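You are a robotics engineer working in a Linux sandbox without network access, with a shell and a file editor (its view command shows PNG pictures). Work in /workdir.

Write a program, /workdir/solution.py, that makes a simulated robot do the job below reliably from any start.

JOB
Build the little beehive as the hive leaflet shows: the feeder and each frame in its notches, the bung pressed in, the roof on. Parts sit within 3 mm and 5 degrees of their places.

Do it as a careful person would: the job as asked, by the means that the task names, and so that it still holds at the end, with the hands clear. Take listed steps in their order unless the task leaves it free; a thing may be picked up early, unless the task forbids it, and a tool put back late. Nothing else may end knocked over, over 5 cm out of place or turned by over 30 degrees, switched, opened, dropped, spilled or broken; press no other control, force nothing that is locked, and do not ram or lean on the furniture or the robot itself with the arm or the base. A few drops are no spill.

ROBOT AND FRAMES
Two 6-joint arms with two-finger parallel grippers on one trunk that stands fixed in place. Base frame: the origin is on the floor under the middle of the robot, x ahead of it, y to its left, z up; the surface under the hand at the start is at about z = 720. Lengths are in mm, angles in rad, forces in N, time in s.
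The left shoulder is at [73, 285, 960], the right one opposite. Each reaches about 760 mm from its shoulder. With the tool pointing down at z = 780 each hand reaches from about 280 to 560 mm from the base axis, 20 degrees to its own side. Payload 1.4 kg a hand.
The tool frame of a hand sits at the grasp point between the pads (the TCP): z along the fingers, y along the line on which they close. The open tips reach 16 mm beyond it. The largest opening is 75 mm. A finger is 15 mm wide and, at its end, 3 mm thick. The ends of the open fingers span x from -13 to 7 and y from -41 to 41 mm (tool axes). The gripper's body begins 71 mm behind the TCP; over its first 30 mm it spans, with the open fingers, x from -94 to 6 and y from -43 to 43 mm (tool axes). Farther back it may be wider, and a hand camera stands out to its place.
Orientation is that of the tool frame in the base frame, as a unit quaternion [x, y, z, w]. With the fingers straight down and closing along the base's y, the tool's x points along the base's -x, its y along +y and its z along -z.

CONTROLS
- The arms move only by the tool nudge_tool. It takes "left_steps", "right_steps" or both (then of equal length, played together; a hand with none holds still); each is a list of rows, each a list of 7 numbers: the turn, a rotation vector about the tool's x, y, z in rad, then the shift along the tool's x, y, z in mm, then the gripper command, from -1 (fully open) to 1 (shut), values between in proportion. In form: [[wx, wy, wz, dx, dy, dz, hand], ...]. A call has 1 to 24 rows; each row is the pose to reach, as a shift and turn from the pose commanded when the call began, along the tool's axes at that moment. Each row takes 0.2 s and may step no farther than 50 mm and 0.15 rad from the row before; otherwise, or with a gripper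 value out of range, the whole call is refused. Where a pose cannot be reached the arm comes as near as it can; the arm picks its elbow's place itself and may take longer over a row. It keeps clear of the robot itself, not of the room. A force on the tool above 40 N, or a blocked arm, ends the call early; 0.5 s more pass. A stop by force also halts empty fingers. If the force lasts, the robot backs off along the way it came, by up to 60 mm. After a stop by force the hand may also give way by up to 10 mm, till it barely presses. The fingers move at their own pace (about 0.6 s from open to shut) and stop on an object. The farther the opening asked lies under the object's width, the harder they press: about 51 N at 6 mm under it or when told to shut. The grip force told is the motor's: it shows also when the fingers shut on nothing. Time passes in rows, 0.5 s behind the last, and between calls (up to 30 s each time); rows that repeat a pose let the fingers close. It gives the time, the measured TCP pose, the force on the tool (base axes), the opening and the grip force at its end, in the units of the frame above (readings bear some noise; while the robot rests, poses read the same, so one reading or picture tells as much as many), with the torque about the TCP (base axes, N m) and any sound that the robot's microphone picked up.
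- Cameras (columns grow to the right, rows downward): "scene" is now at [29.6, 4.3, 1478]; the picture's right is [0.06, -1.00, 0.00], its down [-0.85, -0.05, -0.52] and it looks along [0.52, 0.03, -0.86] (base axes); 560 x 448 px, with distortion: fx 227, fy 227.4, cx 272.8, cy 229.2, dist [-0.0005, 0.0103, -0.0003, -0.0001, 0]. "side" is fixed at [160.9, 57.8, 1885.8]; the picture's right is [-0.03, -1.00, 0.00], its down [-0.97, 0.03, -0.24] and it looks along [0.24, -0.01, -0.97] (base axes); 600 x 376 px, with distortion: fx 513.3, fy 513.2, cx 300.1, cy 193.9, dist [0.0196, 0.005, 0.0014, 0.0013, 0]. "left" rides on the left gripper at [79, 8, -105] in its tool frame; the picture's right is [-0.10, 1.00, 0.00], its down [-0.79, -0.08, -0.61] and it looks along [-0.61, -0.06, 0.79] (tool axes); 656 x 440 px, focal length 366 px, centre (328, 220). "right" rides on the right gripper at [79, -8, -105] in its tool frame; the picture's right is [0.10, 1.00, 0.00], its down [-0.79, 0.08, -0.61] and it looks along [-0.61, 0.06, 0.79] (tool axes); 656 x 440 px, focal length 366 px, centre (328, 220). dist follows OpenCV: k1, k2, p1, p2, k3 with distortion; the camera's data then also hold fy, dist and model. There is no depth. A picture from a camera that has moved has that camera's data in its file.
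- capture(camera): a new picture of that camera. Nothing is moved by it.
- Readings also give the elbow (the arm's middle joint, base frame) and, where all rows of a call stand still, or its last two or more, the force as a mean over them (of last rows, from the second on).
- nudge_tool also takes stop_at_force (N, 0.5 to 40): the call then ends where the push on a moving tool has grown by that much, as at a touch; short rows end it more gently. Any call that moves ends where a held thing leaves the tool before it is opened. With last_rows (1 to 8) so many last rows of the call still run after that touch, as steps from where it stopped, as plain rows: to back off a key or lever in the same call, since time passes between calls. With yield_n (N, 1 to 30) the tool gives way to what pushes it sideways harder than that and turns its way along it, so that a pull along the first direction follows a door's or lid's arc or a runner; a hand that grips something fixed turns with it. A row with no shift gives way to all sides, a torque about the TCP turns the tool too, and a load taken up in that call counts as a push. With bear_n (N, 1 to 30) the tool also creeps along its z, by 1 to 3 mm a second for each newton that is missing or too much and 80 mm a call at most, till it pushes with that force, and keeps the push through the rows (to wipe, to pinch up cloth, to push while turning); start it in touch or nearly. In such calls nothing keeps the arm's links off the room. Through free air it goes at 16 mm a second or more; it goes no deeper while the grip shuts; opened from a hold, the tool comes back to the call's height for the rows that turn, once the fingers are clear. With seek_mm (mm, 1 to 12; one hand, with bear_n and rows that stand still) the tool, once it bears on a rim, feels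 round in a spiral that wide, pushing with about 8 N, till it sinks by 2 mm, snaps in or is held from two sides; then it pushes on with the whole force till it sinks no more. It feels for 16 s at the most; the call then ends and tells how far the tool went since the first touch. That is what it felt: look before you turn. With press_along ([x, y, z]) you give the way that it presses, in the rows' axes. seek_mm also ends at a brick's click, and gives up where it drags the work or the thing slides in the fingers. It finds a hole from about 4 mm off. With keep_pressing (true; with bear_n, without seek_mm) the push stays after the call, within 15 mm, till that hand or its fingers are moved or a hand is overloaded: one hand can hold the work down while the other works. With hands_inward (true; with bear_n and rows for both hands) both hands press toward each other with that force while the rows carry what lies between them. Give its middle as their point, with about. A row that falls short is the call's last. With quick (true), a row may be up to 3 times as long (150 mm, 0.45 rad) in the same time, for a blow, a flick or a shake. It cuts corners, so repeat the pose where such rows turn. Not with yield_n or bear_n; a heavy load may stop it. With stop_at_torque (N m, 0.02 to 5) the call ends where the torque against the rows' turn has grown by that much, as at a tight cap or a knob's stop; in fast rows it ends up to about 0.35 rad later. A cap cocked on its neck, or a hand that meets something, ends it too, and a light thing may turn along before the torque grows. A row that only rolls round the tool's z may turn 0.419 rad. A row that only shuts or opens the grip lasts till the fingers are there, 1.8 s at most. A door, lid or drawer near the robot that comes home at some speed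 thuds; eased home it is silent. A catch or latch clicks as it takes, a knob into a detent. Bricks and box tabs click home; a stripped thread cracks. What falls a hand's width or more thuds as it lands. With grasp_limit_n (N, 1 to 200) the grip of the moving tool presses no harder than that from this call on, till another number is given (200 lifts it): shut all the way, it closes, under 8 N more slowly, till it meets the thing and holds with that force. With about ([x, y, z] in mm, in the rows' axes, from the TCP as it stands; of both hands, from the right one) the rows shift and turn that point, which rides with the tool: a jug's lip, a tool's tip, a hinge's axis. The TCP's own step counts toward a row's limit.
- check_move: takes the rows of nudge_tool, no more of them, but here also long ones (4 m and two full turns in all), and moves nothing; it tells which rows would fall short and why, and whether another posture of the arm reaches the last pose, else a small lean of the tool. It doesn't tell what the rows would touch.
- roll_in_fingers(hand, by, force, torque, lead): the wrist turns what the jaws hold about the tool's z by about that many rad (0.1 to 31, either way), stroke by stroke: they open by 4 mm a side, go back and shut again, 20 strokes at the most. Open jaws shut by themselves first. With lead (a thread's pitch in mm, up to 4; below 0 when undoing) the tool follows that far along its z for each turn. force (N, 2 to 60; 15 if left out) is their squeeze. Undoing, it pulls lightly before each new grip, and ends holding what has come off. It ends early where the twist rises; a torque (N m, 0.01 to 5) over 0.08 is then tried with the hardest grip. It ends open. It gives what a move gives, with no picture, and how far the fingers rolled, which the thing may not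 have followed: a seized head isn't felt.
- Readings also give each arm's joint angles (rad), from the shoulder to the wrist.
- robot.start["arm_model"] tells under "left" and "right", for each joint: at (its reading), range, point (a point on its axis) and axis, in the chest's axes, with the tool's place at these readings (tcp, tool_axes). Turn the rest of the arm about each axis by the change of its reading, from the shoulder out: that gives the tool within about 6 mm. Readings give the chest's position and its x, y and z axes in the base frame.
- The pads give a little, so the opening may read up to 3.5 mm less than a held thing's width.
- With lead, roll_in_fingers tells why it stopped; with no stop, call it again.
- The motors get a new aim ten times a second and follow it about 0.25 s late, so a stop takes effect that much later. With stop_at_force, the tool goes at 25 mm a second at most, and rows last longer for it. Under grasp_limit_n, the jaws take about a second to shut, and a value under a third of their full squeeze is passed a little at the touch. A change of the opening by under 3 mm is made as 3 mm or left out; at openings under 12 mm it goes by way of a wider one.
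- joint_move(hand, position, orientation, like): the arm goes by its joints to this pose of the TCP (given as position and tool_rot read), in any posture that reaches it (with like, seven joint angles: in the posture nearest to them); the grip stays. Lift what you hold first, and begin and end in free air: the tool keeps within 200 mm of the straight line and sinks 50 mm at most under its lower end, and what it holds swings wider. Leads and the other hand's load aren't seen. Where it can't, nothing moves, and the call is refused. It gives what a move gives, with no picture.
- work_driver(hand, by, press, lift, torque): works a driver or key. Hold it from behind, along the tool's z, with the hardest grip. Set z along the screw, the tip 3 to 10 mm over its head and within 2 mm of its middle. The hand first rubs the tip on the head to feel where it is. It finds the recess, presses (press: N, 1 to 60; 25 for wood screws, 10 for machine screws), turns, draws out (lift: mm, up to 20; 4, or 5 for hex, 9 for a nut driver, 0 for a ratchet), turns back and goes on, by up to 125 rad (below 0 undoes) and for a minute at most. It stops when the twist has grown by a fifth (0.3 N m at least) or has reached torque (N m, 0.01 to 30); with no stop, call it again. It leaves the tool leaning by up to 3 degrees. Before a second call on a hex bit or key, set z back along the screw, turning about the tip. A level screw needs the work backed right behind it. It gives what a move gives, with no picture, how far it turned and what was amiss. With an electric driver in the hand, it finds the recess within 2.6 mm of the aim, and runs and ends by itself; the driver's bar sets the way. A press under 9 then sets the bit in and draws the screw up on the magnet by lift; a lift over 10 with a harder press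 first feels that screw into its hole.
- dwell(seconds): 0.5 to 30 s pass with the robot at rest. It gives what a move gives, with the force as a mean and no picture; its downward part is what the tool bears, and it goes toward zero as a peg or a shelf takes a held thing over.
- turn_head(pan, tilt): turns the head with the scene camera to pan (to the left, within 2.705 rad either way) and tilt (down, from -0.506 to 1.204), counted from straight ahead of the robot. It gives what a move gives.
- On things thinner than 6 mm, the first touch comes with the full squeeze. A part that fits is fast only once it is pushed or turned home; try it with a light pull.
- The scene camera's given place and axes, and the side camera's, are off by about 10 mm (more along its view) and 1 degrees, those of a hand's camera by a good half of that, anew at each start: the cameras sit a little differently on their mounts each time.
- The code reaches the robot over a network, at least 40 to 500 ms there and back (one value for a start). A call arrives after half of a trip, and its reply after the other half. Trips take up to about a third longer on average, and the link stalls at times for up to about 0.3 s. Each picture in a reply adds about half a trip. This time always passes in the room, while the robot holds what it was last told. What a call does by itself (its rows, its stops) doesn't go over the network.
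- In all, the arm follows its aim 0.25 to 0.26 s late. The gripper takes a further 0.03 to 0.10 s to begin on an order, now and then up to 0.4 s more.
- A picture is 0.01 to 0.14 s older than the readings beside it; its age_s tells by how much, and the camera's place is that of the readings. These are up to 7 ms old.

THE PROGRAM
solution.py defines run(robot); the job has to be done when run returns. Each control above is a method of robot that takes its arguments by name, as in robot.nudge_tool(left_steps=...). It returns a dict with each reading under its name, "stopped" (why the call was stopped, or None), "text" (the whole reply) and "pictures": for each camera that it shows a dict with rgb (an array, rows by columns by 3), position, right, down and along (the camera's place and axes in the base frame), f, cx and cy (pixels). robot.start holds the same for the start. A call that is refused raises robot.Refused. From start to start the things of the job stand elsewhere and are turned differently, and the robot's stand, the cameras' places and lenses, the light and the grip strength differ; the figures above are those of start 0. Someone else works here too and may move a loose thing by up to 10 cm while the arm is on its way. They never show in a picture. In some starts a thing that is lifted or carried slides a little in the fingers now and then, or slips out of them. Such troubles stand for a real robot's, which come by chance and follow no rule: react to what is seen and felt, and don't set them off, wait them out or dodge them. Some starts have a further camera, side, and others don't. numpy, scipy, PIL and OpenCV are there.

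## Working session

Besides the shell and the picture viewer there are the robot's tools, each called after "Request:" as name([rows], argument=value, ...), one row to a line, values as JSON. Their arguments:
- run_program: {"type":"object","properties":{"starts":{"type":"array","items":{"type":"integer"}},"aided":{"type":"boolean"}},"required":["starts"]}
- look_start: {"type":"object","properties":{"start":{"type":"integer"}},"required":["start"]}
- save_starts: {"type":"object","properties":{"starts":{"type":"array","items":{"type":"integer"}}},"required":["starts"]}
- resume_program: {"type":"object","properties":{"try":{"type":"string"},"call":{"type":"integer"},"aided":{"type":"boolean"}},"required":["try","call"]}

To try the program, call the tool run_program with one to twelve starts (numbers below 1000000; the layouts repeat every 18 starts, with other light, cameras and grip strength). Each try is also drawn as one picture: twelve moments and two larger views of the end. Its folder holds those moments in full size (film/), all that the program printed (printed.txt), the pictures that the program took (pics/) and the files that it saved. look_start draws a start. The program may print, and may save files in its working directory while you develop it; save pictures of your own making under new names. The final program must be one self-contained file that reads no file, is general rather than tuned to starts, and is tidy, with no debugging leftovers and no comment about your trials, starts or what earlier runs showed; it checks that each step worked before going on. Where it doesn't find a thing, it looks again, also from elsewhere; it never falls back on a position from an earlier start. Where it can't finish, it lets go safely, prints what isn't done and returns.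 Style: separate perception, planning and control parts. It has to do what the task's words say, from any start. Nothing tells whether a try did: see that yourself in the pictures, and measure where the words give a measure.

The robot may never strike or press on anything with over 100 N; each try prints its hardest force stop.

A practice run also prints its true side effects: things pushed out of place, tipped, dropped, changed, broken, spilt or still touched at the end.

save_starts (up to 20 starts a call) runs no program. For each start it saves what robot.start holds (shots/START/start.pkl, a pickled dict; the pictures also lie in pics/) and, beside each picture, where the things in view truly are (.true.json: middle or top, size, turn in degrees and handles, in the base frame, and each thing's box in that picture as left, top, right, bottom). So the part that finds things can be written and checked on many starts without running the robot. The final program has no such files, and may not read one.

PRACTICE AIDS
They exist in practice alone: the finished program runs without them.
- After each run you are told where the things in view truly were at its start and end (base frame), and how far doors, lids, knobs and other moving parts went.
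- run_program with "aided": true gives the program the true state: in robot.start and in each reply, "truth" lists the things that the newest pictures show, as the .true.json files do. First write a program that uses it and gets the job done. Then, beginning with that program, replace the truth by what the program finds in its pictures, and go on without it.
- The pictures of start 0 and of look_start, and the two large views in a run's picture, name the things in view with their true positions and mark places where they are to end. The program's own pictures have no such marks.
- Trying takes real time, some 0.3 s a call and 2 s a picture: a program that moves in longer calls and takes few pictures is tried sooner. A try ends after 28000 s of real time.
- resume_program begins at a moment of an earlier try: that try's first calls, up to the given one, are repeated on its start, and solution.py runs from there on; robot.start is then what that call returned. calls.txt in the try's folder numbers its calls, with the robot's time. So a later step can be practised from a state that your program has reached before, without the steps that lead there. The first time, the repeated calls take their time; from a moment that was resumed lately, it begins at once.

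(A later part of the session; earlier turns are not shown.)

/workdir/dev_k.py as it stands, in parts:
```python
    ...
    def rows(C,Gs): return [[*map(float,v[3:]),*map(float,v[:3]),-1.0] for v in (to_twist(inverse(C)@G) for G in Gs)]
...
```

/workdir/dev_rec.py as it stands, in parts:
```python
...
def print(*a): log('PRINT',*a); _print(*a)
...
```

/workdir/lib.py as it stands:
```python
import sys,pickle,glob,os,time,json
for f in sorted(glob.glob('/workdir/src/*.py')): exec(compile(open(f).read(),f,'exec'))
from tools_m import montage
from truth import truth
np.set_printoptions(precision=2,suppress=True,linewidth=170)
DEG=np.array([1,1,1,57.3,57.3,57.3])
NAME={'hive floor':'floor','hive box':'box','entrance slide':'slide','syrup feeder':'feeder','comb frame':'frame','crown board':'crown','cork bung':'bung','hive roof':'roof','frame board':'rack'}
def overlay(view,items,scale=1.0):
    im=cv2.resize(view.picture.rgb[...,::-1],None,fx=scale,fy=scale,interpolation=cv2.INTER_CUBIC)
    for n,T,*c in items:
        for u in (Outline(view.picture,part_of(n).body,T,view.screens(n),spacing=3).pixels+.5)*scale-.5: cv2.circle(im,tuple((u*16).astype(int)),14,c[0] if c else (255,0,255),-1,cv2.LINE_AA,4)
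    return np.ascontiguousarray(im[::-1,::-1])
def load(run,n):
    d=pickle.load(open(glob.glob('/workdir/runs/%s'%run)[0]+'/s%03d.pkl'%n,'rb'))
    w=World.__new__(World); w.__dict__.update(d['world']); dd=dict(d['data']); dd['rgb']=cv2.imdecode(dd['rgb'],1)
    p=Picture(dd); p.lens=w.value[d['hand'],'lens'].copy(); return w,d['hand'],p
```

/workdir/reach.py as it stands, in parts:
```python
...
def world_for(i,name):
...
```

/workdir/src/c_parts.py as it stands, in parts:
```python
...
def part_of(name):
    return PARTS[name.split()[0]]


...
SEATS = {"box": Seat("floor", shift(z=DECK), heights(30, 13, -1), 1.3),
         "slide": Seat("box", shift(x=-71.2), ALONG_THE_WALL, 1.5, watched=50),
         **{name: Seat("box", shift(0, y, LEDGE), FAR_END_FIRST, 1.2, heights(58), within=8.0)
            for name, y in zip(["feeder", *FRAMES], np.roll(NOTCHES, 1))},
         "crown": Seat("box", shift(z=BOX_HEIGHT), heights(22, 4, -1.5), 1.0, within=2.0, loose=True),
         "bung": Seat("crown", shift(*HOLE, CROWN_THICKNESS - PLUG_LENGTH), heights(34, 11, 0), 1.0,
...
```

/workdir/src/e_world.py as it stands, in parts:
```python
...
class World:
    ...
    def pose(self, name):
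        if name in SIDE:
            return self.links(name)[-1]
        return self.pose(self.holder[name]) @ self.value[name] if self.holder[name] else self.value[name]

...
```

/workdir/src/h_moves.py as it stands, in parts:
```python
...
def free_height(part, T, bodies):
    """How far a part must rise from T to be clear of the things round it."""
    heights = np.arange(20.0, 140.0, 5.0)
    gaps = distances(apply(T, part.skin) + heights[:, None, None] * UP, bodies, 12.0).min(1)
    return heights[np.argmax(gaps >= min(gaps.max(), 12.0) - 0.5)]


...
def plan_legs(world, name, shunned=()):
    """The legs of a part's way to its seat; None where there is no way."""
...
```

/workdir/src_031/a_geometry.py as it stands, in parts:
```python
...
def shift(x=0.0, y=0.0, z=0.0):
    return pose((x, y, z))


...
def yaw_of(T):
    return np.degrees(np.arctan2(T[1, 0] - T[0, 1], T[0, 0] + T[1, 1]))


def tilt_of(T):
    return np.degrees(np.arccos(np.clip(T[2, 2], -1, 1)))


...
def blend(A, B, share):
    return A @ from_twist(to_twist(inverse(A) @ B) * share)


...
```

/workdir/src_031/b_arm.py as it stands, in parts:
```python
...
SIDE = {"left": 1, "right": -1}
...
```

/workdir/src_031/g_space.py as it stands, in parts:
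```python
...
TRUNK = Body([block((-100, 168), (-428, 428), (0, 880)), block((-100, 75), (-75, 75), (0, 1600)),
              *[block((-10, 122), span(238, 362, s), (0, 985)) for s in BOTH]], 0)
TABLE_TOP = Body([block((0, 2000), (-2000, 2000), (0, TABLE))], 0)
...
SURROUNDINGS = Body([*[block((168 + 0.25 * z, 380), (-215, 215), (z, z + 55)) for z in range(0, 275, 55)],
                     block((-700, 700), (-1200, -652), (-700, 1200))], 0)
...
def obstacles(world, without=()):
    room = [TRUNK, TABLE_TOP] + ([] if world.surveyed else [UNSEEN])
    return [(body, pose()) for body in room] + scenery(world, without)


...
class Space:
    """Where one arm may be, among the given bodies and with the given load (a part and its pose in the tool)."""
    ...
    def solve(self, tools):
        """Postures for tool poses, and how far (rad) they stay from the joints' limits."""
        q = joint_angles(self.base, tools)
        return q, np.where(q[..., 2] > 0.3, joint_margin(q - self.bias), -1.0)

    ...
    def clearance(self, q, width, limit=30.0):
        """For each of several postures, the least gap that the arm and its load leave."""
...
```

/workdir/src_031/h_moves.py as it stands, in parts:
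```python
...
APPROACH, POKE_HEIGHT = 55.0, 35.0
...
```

```bash
cd /workdir; cat > why3.py <<'E'
# why3.py cal layout part [rows] : what limits the plan
from reach import *
C={c[0]:c for c in pickle.load(open('v/cals.pkl','rb'))}
def make(tag,i,name):
    _,F,cal=C[tag]; w=world_for(i,name); w.value.update(cal)
    for n in w.holder: w.value[n]=F@w.value[n]
    return w
def explain(w,name,top=5,stops=('start','goal')):
  part=part_of(name); seat=SEATS[name]
  B={n:[(part_of(n).body,w.pose(n))] for n in w.holder if n!=name}; B['trunk']=[(TRUNK,pose())]; B['table']=[(TABLE_TOP,pose())]; B['around']=[(SURROUNDINGS,w.pose('floor'))]
  place=w.pose(seat.base)@seat.place
  for lab,T,Cl in (('start',w.pose(name),shift(z=free_height(part,w.pose(name),obstacles(w,[name])))@w.pose(name)),('goal',place,place@seat.hover)):
    if lab not in stops: continue
    print(lab,T[:3,3].round(),'yaw %d tilt %d'%(yaw_of(T),tilt_of(T)),Cl[:3,3].round()); rows=[]
    for h in SIDE:
        sp=Space(w,h,())
        for k,g in enumerate(part.grasps):
            q,m=sp.solve(np.array([T@g.T@shift(z=-d) for d in (0,10,22,36,APPROACH)]+[blend(T,Cl,t)@g.T for t in (.3,.6,1)]))
            if m[0]>-.1:
                c={n:Space(w,h,b).clearance(q,g.opening,8.).min() for n,b in B.items()}; c['self']=Space(w,h,[(part.body,T)]*(name!='bung')).clearance(q[:5],g.opening,8.).min()
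                rows.append((min(min(c.values()),20*m.min()),h[0],k,g.width,m[[0,4,7]],(g.T@shift(z=8))[:3,3].round(),(T@g.T)[:3,2].round(2),{n:round(float(v),1) for n,v in c.items() if v<4}))
    for r in sorted(rows,key=lambda r:-r[0])[:top]: print('  ',*r[1:])
if __name__=='__main__':
    for job in sys.argv[1:]:
        tag,i,name,*top=job.split(','); w=make(tag,int(i),name); print('==',job,'floor',w.pose('floor')[:2,3].round()); explain(w,name,int(top[0]) if top else 4)
        L=plan_legs(w,name); print(L and [(l.hand,l.grasp.width,l.end.in_air) for l in L])
E
export OMP_NUM_THREADS=1 OPENBLAS_NUM_THREADS=1; python why3.py 026_start49,12,bung 026_start49,13,feeder 026_start49,15,slide 024_start29,6,feeder 026_start49,13,slide | sed 's/  */ /g'; tail -n +6 v/mc.txt
```

```text
== 026_start49,12,bung floor [406. 41.]
start [ 192. -405. 720.] yaw -167 tilt 0 [ 192. -405. 740.]
 r 154 31.5 [0.82 0.7 0.82] [ 0. 0. 20.] [-0.45 0.02 -0.89] {'rack': -2.0, 'trunk': -5.1}
 r 112 31.5 [0.87 0.64 0.8 ] [ 0. 0. 20.] [-0.31 0.33 -0.89] {'rack': 1.8, 'trunk': -5.2}
 r 7 31.5 [0.75 0.75 0.75] [ 0. 0. 20.] [-0.44 -0.1 -0.89] {'trunk': -5.5}
 r 140 31.5 [0.87 0.66 0.82] [ 0. 0. 20.] [-0.43 0.14 -0.89] {'rack': -2.6, 'trunk': -5.6}
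goal [405. -41. 856.] yaw -1 tilt 0 [405. -41. 890.]
 l 124 31.5 [1.16 1.1 1.16] [ 0. -0. 20.] [ 0.34 -0.62 -0.71] {'crown': 3.5}
 r 59 31.5 [0.87 0.71 0.75] [-0. -0. 20.] [ 0.18 0.29 -0.94] {'crown': 3.5}
 l 95 31.5 [0.85 0.69 0.73] [ 0. 0. 20.] [-0.01 -0.57 -0.82] {'crown': 3.5}
 r 74 31.5 [1.03 0.98 1.03] [ 0. 0. 20.] [ 0.16 0.55 -0.82] {'crown': 3.5}
None
== 026_start49,13,feeder floor [406. 41.]
start [ 186. -281. 790.] yaw -76 tilt 0 [ 186. -281. 875.]
 r 63 18 [-0.07 -0.19 -0.07] [34. 0. 0.] [-0.08 0.33 -0.94] {'trunk': -17.3}
 r 4 18 [0.36 0.5 0.56] [34. 0. -0.] [-0.04 0.17 -0.98] {'trunk': -17.5}
 r 61 18 [ 0.03 -0.1 0.03] [20. 0. 0.] [-0.08 0.33 -0.94] {'trunk': -20.4}
 r 2 18 [0.33 0.47 0.54] [20. 0. -0.] [-0.04 0.17 -0.98] {'trunk': -20.8}
goal [404. -44. 842.] yaw -1 tilt 0 [404. -44. 940.]
 l 16 18 [0.68 0.53 0.3 ] [-20. 0. 0.] [ 0.34 -0.01 -0.94] {'box': 3.6}
 l 15 18 [0.56 0.5 0.18] [-0. 0. 0.] [ 0.34 -0.01 -0.94] {'box': 3.6}
 l 18 18 [0.7 0.54 0.34] [-34. 0. 0.] [ 0.34 -0.01 -0.94] {'box': 3.6}
 r 8 18 [0.56 0.37 0.19] [-34. 0. -1.] [ 0. 0. -1.] {'box': 3.6}
None
== 026_start49,15,slide floor [455. -10.]
start [ 299. -353. 729.] yaw 14 tilt 80 [ 299. -353. 829.]
 r 46 66 [0.58 0.63 0.73] [ 5. 0. 20.] [ 0.08 0.02 -1. ] {'rack': -14.3, 'frame 3': -15.6, 'frame 4': -7.9, 'frame 5': -7.9, 'trunk': -4.4}
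 r 30 66 [0.62 0.66 0.77] [ 7. 0. 12.] [ 0.08 0.02 -1. ] {'rack': -17.9, 'frame 3': -14.9, 'frame 4': -6.9, 'frame 5': -8.0, 'trunk': 3.7}
 r 62 66 [0.55 0.6 0.71] [ 3. 0. 28.] [ 0.08 0.02 -1. ] {'rack': -18.7, 'frame 3': -14.9, 'frame 4': -8.1, 'frame 5': -8.5, 'trunk': -12.4}
 r 29 66 [0.87 0.85 0.69] [ 6. 0. 12.] [-0.17 -0.04 -0.98] {'rack': -13.7, 'frame 3': -17.7, 'frame 4': -18.9, 'frame 5': -16.5}
goal [384. -9. 750.] yaw -1 tilt 0 [368. -8. 810.]
 r 18 18 [1.04 0.91 0.87] [-18. 0. 67.] [ 0.42 -0.01 -0.91] {'box': 2.9}
 l 18 18 [0.98 0.82 0.78] [-18. 0. 67.] [ 0.42 -0.01 -0.91] {'box': 2.9}
 r 0 18 [1.01 0.96 0.96] [-15. 0. 66.] [ 0.5 -0.01 -0.87] {'box': 2.2, 'self': 3.4}
 l 0 18 [1.05 0.92 0.88] [-15. 0. 66.] [ 0.5 -0.01 -0.87] {'box': 2.2, 'self': 3.4}
None
== 024_start29,6,feeder floor [563. 59.]
start [ 644. -172. 800.] yaw -32 tilt 0 [ 644. -172. 820.]
 r 27 18 [ 0.03 0.17 -0.01] [20. 0. 0.] [ 0.54 -0.35 -0.77] {}
 r 23 18 [0.06 0.12 0.02] [-34. 0. 0.] [ 0.42 -0.27 -0.87] {'box': -3.6}
 r 25 18 [0.16 0.28 0.12] [0. 0. 0.] [ 0.54 -0.35 -0.77] {'box': -5.9}
 l 38 18 [0.15 0.62 0.14] [-34. 0. -1.] [ 0.73 -0.47 -0.5 ] {'box': -10.2}
goal [565. -26. 842.] yaw 1 tilt 0 [565. -26. 940.]
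 r 23 18 [0.48 0.54 0.11] [-34. 0. 0.] [ 0.5 0.01 -0.87] {'box': 2.9}
 r 25 18 [0.59 0.76 0.25] [0. 0. 0.] [ 0.64 0.01 -0.77] {'box': 1.8}
 r 26 18 [0.76 0.92 0.4 ] [-20. 0. 0.] [ 0.64 0.01 -0.77] {'box': 1.8}
 r 28 18 [0.88 1.03 0.51] [-34. 0. 0.] [ 0.64 0.01 -0.77] {'box': 1.8}
None
== 026_start49,13,slide floor [406. 41.]
start [ 350. -549. 720.] yaw -104 tilt 71 [ 350. -549. 740.]
 r 96 66 [0.84 0.76 0.84] [ 3. 0. 50.] [-0.11 -0.42 -0.9 ] {}
 r 111 66 [0.91 0.89 0.91] [ 3. 0. 62.] [-0.05 -0.18 -0.98] {}
 r 112 66 [0.8 0.73 0.8 ] [ 3. 0. 62.] [-0.11 -0.42 -0.9 ] {}
 r 113 66 [0.68 0.54 0.68] [ 2. 0. 62.] [-0.16 -0.64 -0.75] {}
goal [335. 43. 750.] yaw -1 tilt 0 [319. 43. 810.]
 r 18 18 [0.86 0.81 0.77] [-18. 0. 67.] [ 0.42 -0.01 -0.91] {'box': 2.9}
 l 18 18 [1.01 0.91 0.87] [-18. 0. 67.] [ 0.42 -0.01 -0.91] {'box': 2.9}
 r 17 18 [0.02 0.1 0.06] [-11. 0. 66.] [ 0.5 -0.01 -0.87] {'trunk': 1.0, 'self': 2.5}
 l 17 18 [-0.09 0. -0.04] [-11. 0. 66.] [ 0.5 -0.01 -0.87] {'trunk': 1.0, 'self': 2.5}
[('right', 66, True), ('left', 18, False)]
```

```bash
cd /workdir; cat dev_probe.py; cut -c1-200 runs/030_start66/printed.txt | head -50; tail -n +6 v/mc.txt; grep -n -A3 "^TRUNK" src_029/g_space.py
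```

```text
import pickle
def run(robot):
    b=Builder(robot); w=b.world; rng=np.random.default_rng(1); out=[]
    for h in SIDE: b.arms.park(h)
    for hand in ('right','left'):
        s=SIDE[hand]
        T0=shift(300,340*s,1000)@DOWN
        q=joint_angles(shoulder(hand),T0)
        b.arms.go(hand,q); cmd=b.arms.aim[hand]
        n=0
        while n<(330 if hand=='right' else 120):
            R=turn('z',rng.uniform(-130,130))@turn('y',rng.uniform(-55,45))@turn('x',rng.uniform(-40,40))@DOWN
            T=shift(rng.uniform(170,300),s*rng.uniform(150,520),rng.uniform(735,860))@R
            A=shift(90,0,130)@T
            qs=joint_angles(shoulder(hand),np.array([blend(cmd,A,.5),A,blend(A,T,.5),T]))
            if joint_margin(qs).min()<.08: continue
            sp=Space(w,hand,[(TRUNK,pose())]); c=sp.clearance(qs,75,80.)
            if not -25<c[-1]<45 or c[:2].min()<40: continue
            rows=[[*map(float,v[3:]),*map(float,v[:3]),-1.0] for v in (to_twist(inverse(cmd)@P) for P in (A,T))]
            try: r=robot.check_move(**{hand+'_steps':rows})
            except robot.Refused as e: r={'text':'REFUSED '+str(e)}
            out.append((hand,A,T,c[-1],r['text'])); n+=1
            if len(out)<6: print(c[-1].round(),r)
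        b.arms.park(hand)
    pickle.dump(out,open('probe.pkl','wb'))
-12.0 {'stopped': None, 'text': "right hand would fall short: row 2 (row 2: the arm would meet the robot's body; short by 6.0 mm and 0.0 rad; no clear posture reaches the last pose from here)", 'right
-13.0 {'stopped': None, 'text': "right hand would fall short: row 2 (row 2: the arm would meet the robot's body; short by 8.0 mm and 0.0 rad; no clear posture reaches the last pose from here; it does 
-22.0 {'stopped': None, 'text': 'every row is in reach', 'every row is in reach': '', 'pictures': {}}
-1.0 {'stopped': None, 'text': 'every row is in reach', 'every row is in reach': '', 'pictures': {}}
35.0 {'stopped': None, 'text': 'every row is in reach', 'every row is in reach': '', 'pictures': {}}
6:TRUNK = Body([block((-100, 157), (-417, 417), (0, 880)), block((-100, 75), (-75, 75), (0, 1600)),
7-              *[block((-10, 122), span(238, 362, s), (0, 985)) for s in BOTH]], 0)
8-TABLE_TOP = Body([block((0, 2000), (-2000, 2000), (0, TABLE))], 0)
9-# What stands round the hive's floor, in the floor's axes: the leaflet behind it and the shelf to the right.
```

```bash
cd /workdir; cat > t_.py <<'E'
from why3 import *
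w=world_for(13,'feeder'); explain(w,'feeder',6,('start',)); 
for n in w.holder: print(n,w.pose(n)[:3,3].round(),round(yaw_of(w.pose(n))),round(tilt_of(w.pose(n))),end='; ')
w=make('031_start94',13,'feeder'); explain(w,'feeder',3,('start',))
print()
for i in range(18):
    P=TRUE[i]; print(i,*['%s(%d,%d,%d|%d/%d)'%(n,*P[n][:3,3],yaw_of(P[n]),tilt_of(P[n])) for n in ('rack','feeder','slide','bung')])
E
export OMP_NUM_THREADS=1 OPENBLAS_NUM_THREADS=1; python t_.py | sed 's/  */ /g'; ls shots | head -30; ls shots/13 shots/13/pics
```

```text
start [ 201. -277. 790.] yaw -75 tilt 0 [ 201. -277. 885.]
 r 4 18 [0.42 0.55 0.48] [34. 0. -0.] [-0.04 0.17 -0.98] {'trunk': -0.9}
 r 2 18 [0.39 0.52 0.47] [20. 0. -0.] [-0.04 0.17 -0.98] {'trunk': -4.6}
 r 9 18 [0.34 0.47 0.51] [34. 0. -1.] [ 0. 0. -1.] {'trunk': -4.9}
 r 63 18 [ 0.03 -0.08 0.03] [34. 0. 0.] [-0.09 0.33 -0.94] {'trunk': -7.6}
 r 7 18 [0.31 0.45 0.5 ] [20. 0. -1.] [ 0. 0. -1.] {'trunk': -8.5}
 r 14 18 [0.28 0.42 0.51] [34. 0. -0.] [ 0.04 -0.17 -0.98] {'trunk': -8.9}
floor [414. 50. 720.] 0 0; rack [ 312. -218. 730.] 1 0; box [414. 50. 750.] 0 0; slide [343. 50. 750.] 0 0; feeder [ 201. -277. 790.] -75 0; frame 1 [ 311. -133. 806.] 1 0; frame 2 [ 312. -167. 806.] 1 0; frame 3 [ 313. -201. 806.] 1 0; frame 4 [ 313. -235. 806.] 1 0; frame 5 [ 314. -269. 806.] 1 0; crown [ 527. -281. 730.] -93 0; bung [ 438. -397. 730.] -151 0; roof [505. 443. 728.] -1 0; start [ 210. -284. 790.] yaw -76 tilt 0 [ 210. -284. 810.]
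 r 4 18 [0.44 0.57 0.48] [34. 0. -0.] [-0.04 0.17 -0.98] {}
 r 2 18 [0.4 0.54 0.44] [20. 0. -0.] [-0.04 0.17 -0.98] {'trunk': 3.2}
 r 9 18 [0.36 0.49 0.4 ] [34. 0. -1.] [ 0. 0. -1.] {'trunk': 2.9}

0 rack(428,-221,730|-2/0) feeder(429,-413,800|36/0) slide(566,-481,720|-80/62) bung(319,-428,719|-95/0)
1 rack(458,-275,730|0/0) feeder(480,-453,800|-153/0) slide(425,-531,720|169/71) bung(356,-493,719|-22/0)
2 rack(458,-225,730|0/0) feeder(458,-455,790|-9/0) slide(413,-391,757|1/103) bung(364,-180,719|19/0)
3 rack(332,-213,730|-1/0) feeder(332,-299,806|-1/0) slide(421,-373,729|87/80) bung(242,-464,719|153/0)
4 rack(441,-215,730|1/0) feeder(442,-301,806|1/0) slide(372,-94,720|-42/71) bung(597,-409,729|154/0)
5 rack(443,-277,730|-1/0) feeder(540,-517,796|-86/0) slide(361,-560,720|-104/71) bung(646,-185,729|80/0)
6 rack(465,-229,730|1/0) feeder(639,-183,800|-34/0) slide(390,-357,720|10/71) bung(488,-326,729|-153/0)
7 rack(358,-275,730|0/0) feeder(496,-513,790|-149/0) slide(280,-578,720|-123/71) bung(262,-397,719|141/0)
8 rack(457,-233,730|2/0) feeder(461,-318,806|2/0) slide(377,-416,725|105/75) bung(380,-362,721|92/0)
9 rack(375,-220,730|-2/0) feeder(416,-481,790|-19/0) slide(330,-431,729|6/80) bung(260,-277,719|-158/0)
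10 rack(424,-265,730|-2/0) feeder(299,-429,790|-108/0) slide(468,-514,720|-22/71) bung(312,-166,719|149/0)
11 rack(358,-325,730|0/0) feeder(283,-154,790|-136/0) slide(354,-484,752|-168/92) bung(339,-539,721|-172/0)
12 rack(308,-225,730|0/0) feeder(308,-310,806|0/0) slide(506,-124,730|17/71) bung(210,-401,719|-166/0)
13 rack(312,-217,730|1/0) feeder(201,-277,790|-75/0) slide(371,-541,720|-103/71) bung(438,-397,729|-151/0)
14 rack(408,-275,730|0/0) feeder(399,-542,790|-82/0) slide(553,-544,720|-5/71) bung(307,-246,719|-117/0)
15 rack(357,-293,730|9/0) feeder(352,-547,732|-144/89) slide(316,-346,729|15/80) bung(382,-414,729|-15/0)
16 rack(370,-213,730|-3/0) feeder(257,-227,790|97/0) slide(369,-424,729|24/80) bung(380,-315,729|128/0)
17 rack(525,-272,730|-1/0) feeder(389,-170,790|-88/0) slide(397,-551,720|-140/71) bung(400,-279,719|-93/0)
0
1
10
11
12
13
14
15
16
17
18
19
2
20
21
22
23
24
25
26
27
28
29
3
30
31
32
33
34
35
shots/13:
pics
start.pkl

shots/13/pics:
000_left.json
000_left.png
000_left.true.json
000_right.json
000_right.png
000_right.true.json
000_scene.json
000_scene.png
000_scene.true.json
000_side.json
000_side.png
000_side.true.json
```

```bash
cd /workdir; pkill -f mc.py; ls; wc -l src/*; cat v/mc.txt | cut -c1-200 | tail -40
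```

```text
__pycache__
build.sh
cal.py
cmp.py
crop.py
crown.py
dev.py
dev2.py
dev_cap.py
dev_fing.py
dev_id.py
dev_k.py
dev_peek.py
dev_press.py
dev_probe.py
dev_rec.py
dev_seed.py
dev_survey.py
e1.py
ed.py
feel.py
fing.py
fitdim.py
kin0.py
lib.py
lib0.py
lib1.py
m1.py
m2.py
m3.py
m4.py
m5.py
m_box.py
m_floor.py
m_rack.py
m_rest.py
mc.py
mock.py
mont.py
pics
reach.py
runs
scoreview.py
shots
shots_of.py
show.py
solution.py
src
src_024
src_026
src_029
src_031
start0
stats.py
sub.py
t1.py
t2.py
t3.py
t4.py
t5.py
t6.py
t7.py
t8.py
t9.py
t_.py
tools_m.py
tr.py
truth.py
v
why.py
why2.py
why3.py
   211 src/a_geometry.py
   138 src/b_arm.py
   245 src/c_parts.py
   232 src/d_match.py
   208 src/e_world.py
   243 src/f_search.py
   148 src/g_space.py
   317 src/h_moves.py
    78 src/i_views.py
   197 src/j_arms.py
   107 src/k_eyes.py
   201 src/l_scout.py
   269 src/m_hands.py
   157 src/n_job.py
  2751 total
031_start94 of 22 273s 0 roof h36; 2 roof h96; 3 roof h24; 4 roof t60h72; 6 roof h96; 10 roof h48; 12 slide t12; 15 slide t144; 17 roof t60h96
029_start58 of 22 100s 0 roof h36; 2 roof h96; 3 roof h24; 4 roof t60h72; 6 roof h96; 10 roof h48; 12 slide t12; 15 slide t144; 17 roof t60h96
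026_start40 of 22 102s 0 roof h36; 2 roof h96; 3 roof h24; 4 roof t60h72; 6 roof h96; 9 slide t12; 10 roof h48; 12 slide t12; 13 feeder  FAIL; 15 slide t144; 17 roof t60h96
026_start49 of 22 170s 2 roof h72; 3 slide t12t12t12t12 FAIL; 4 roof h120; 6 roof h72; 9 slide t12; 10 roof h24; 12 slide t12t12t12t12 FAIL; 12 bung  FAIL; 13 slide t12t12t12t12 FAIL; 13 feeder  FAIL;
024_start29 of 22 95s 2 roof h48; 4 roof h96; 6 feeder  FAIL; 6 roof h48; 12 slide t12; 15 slide t72; 17 roof h120
```

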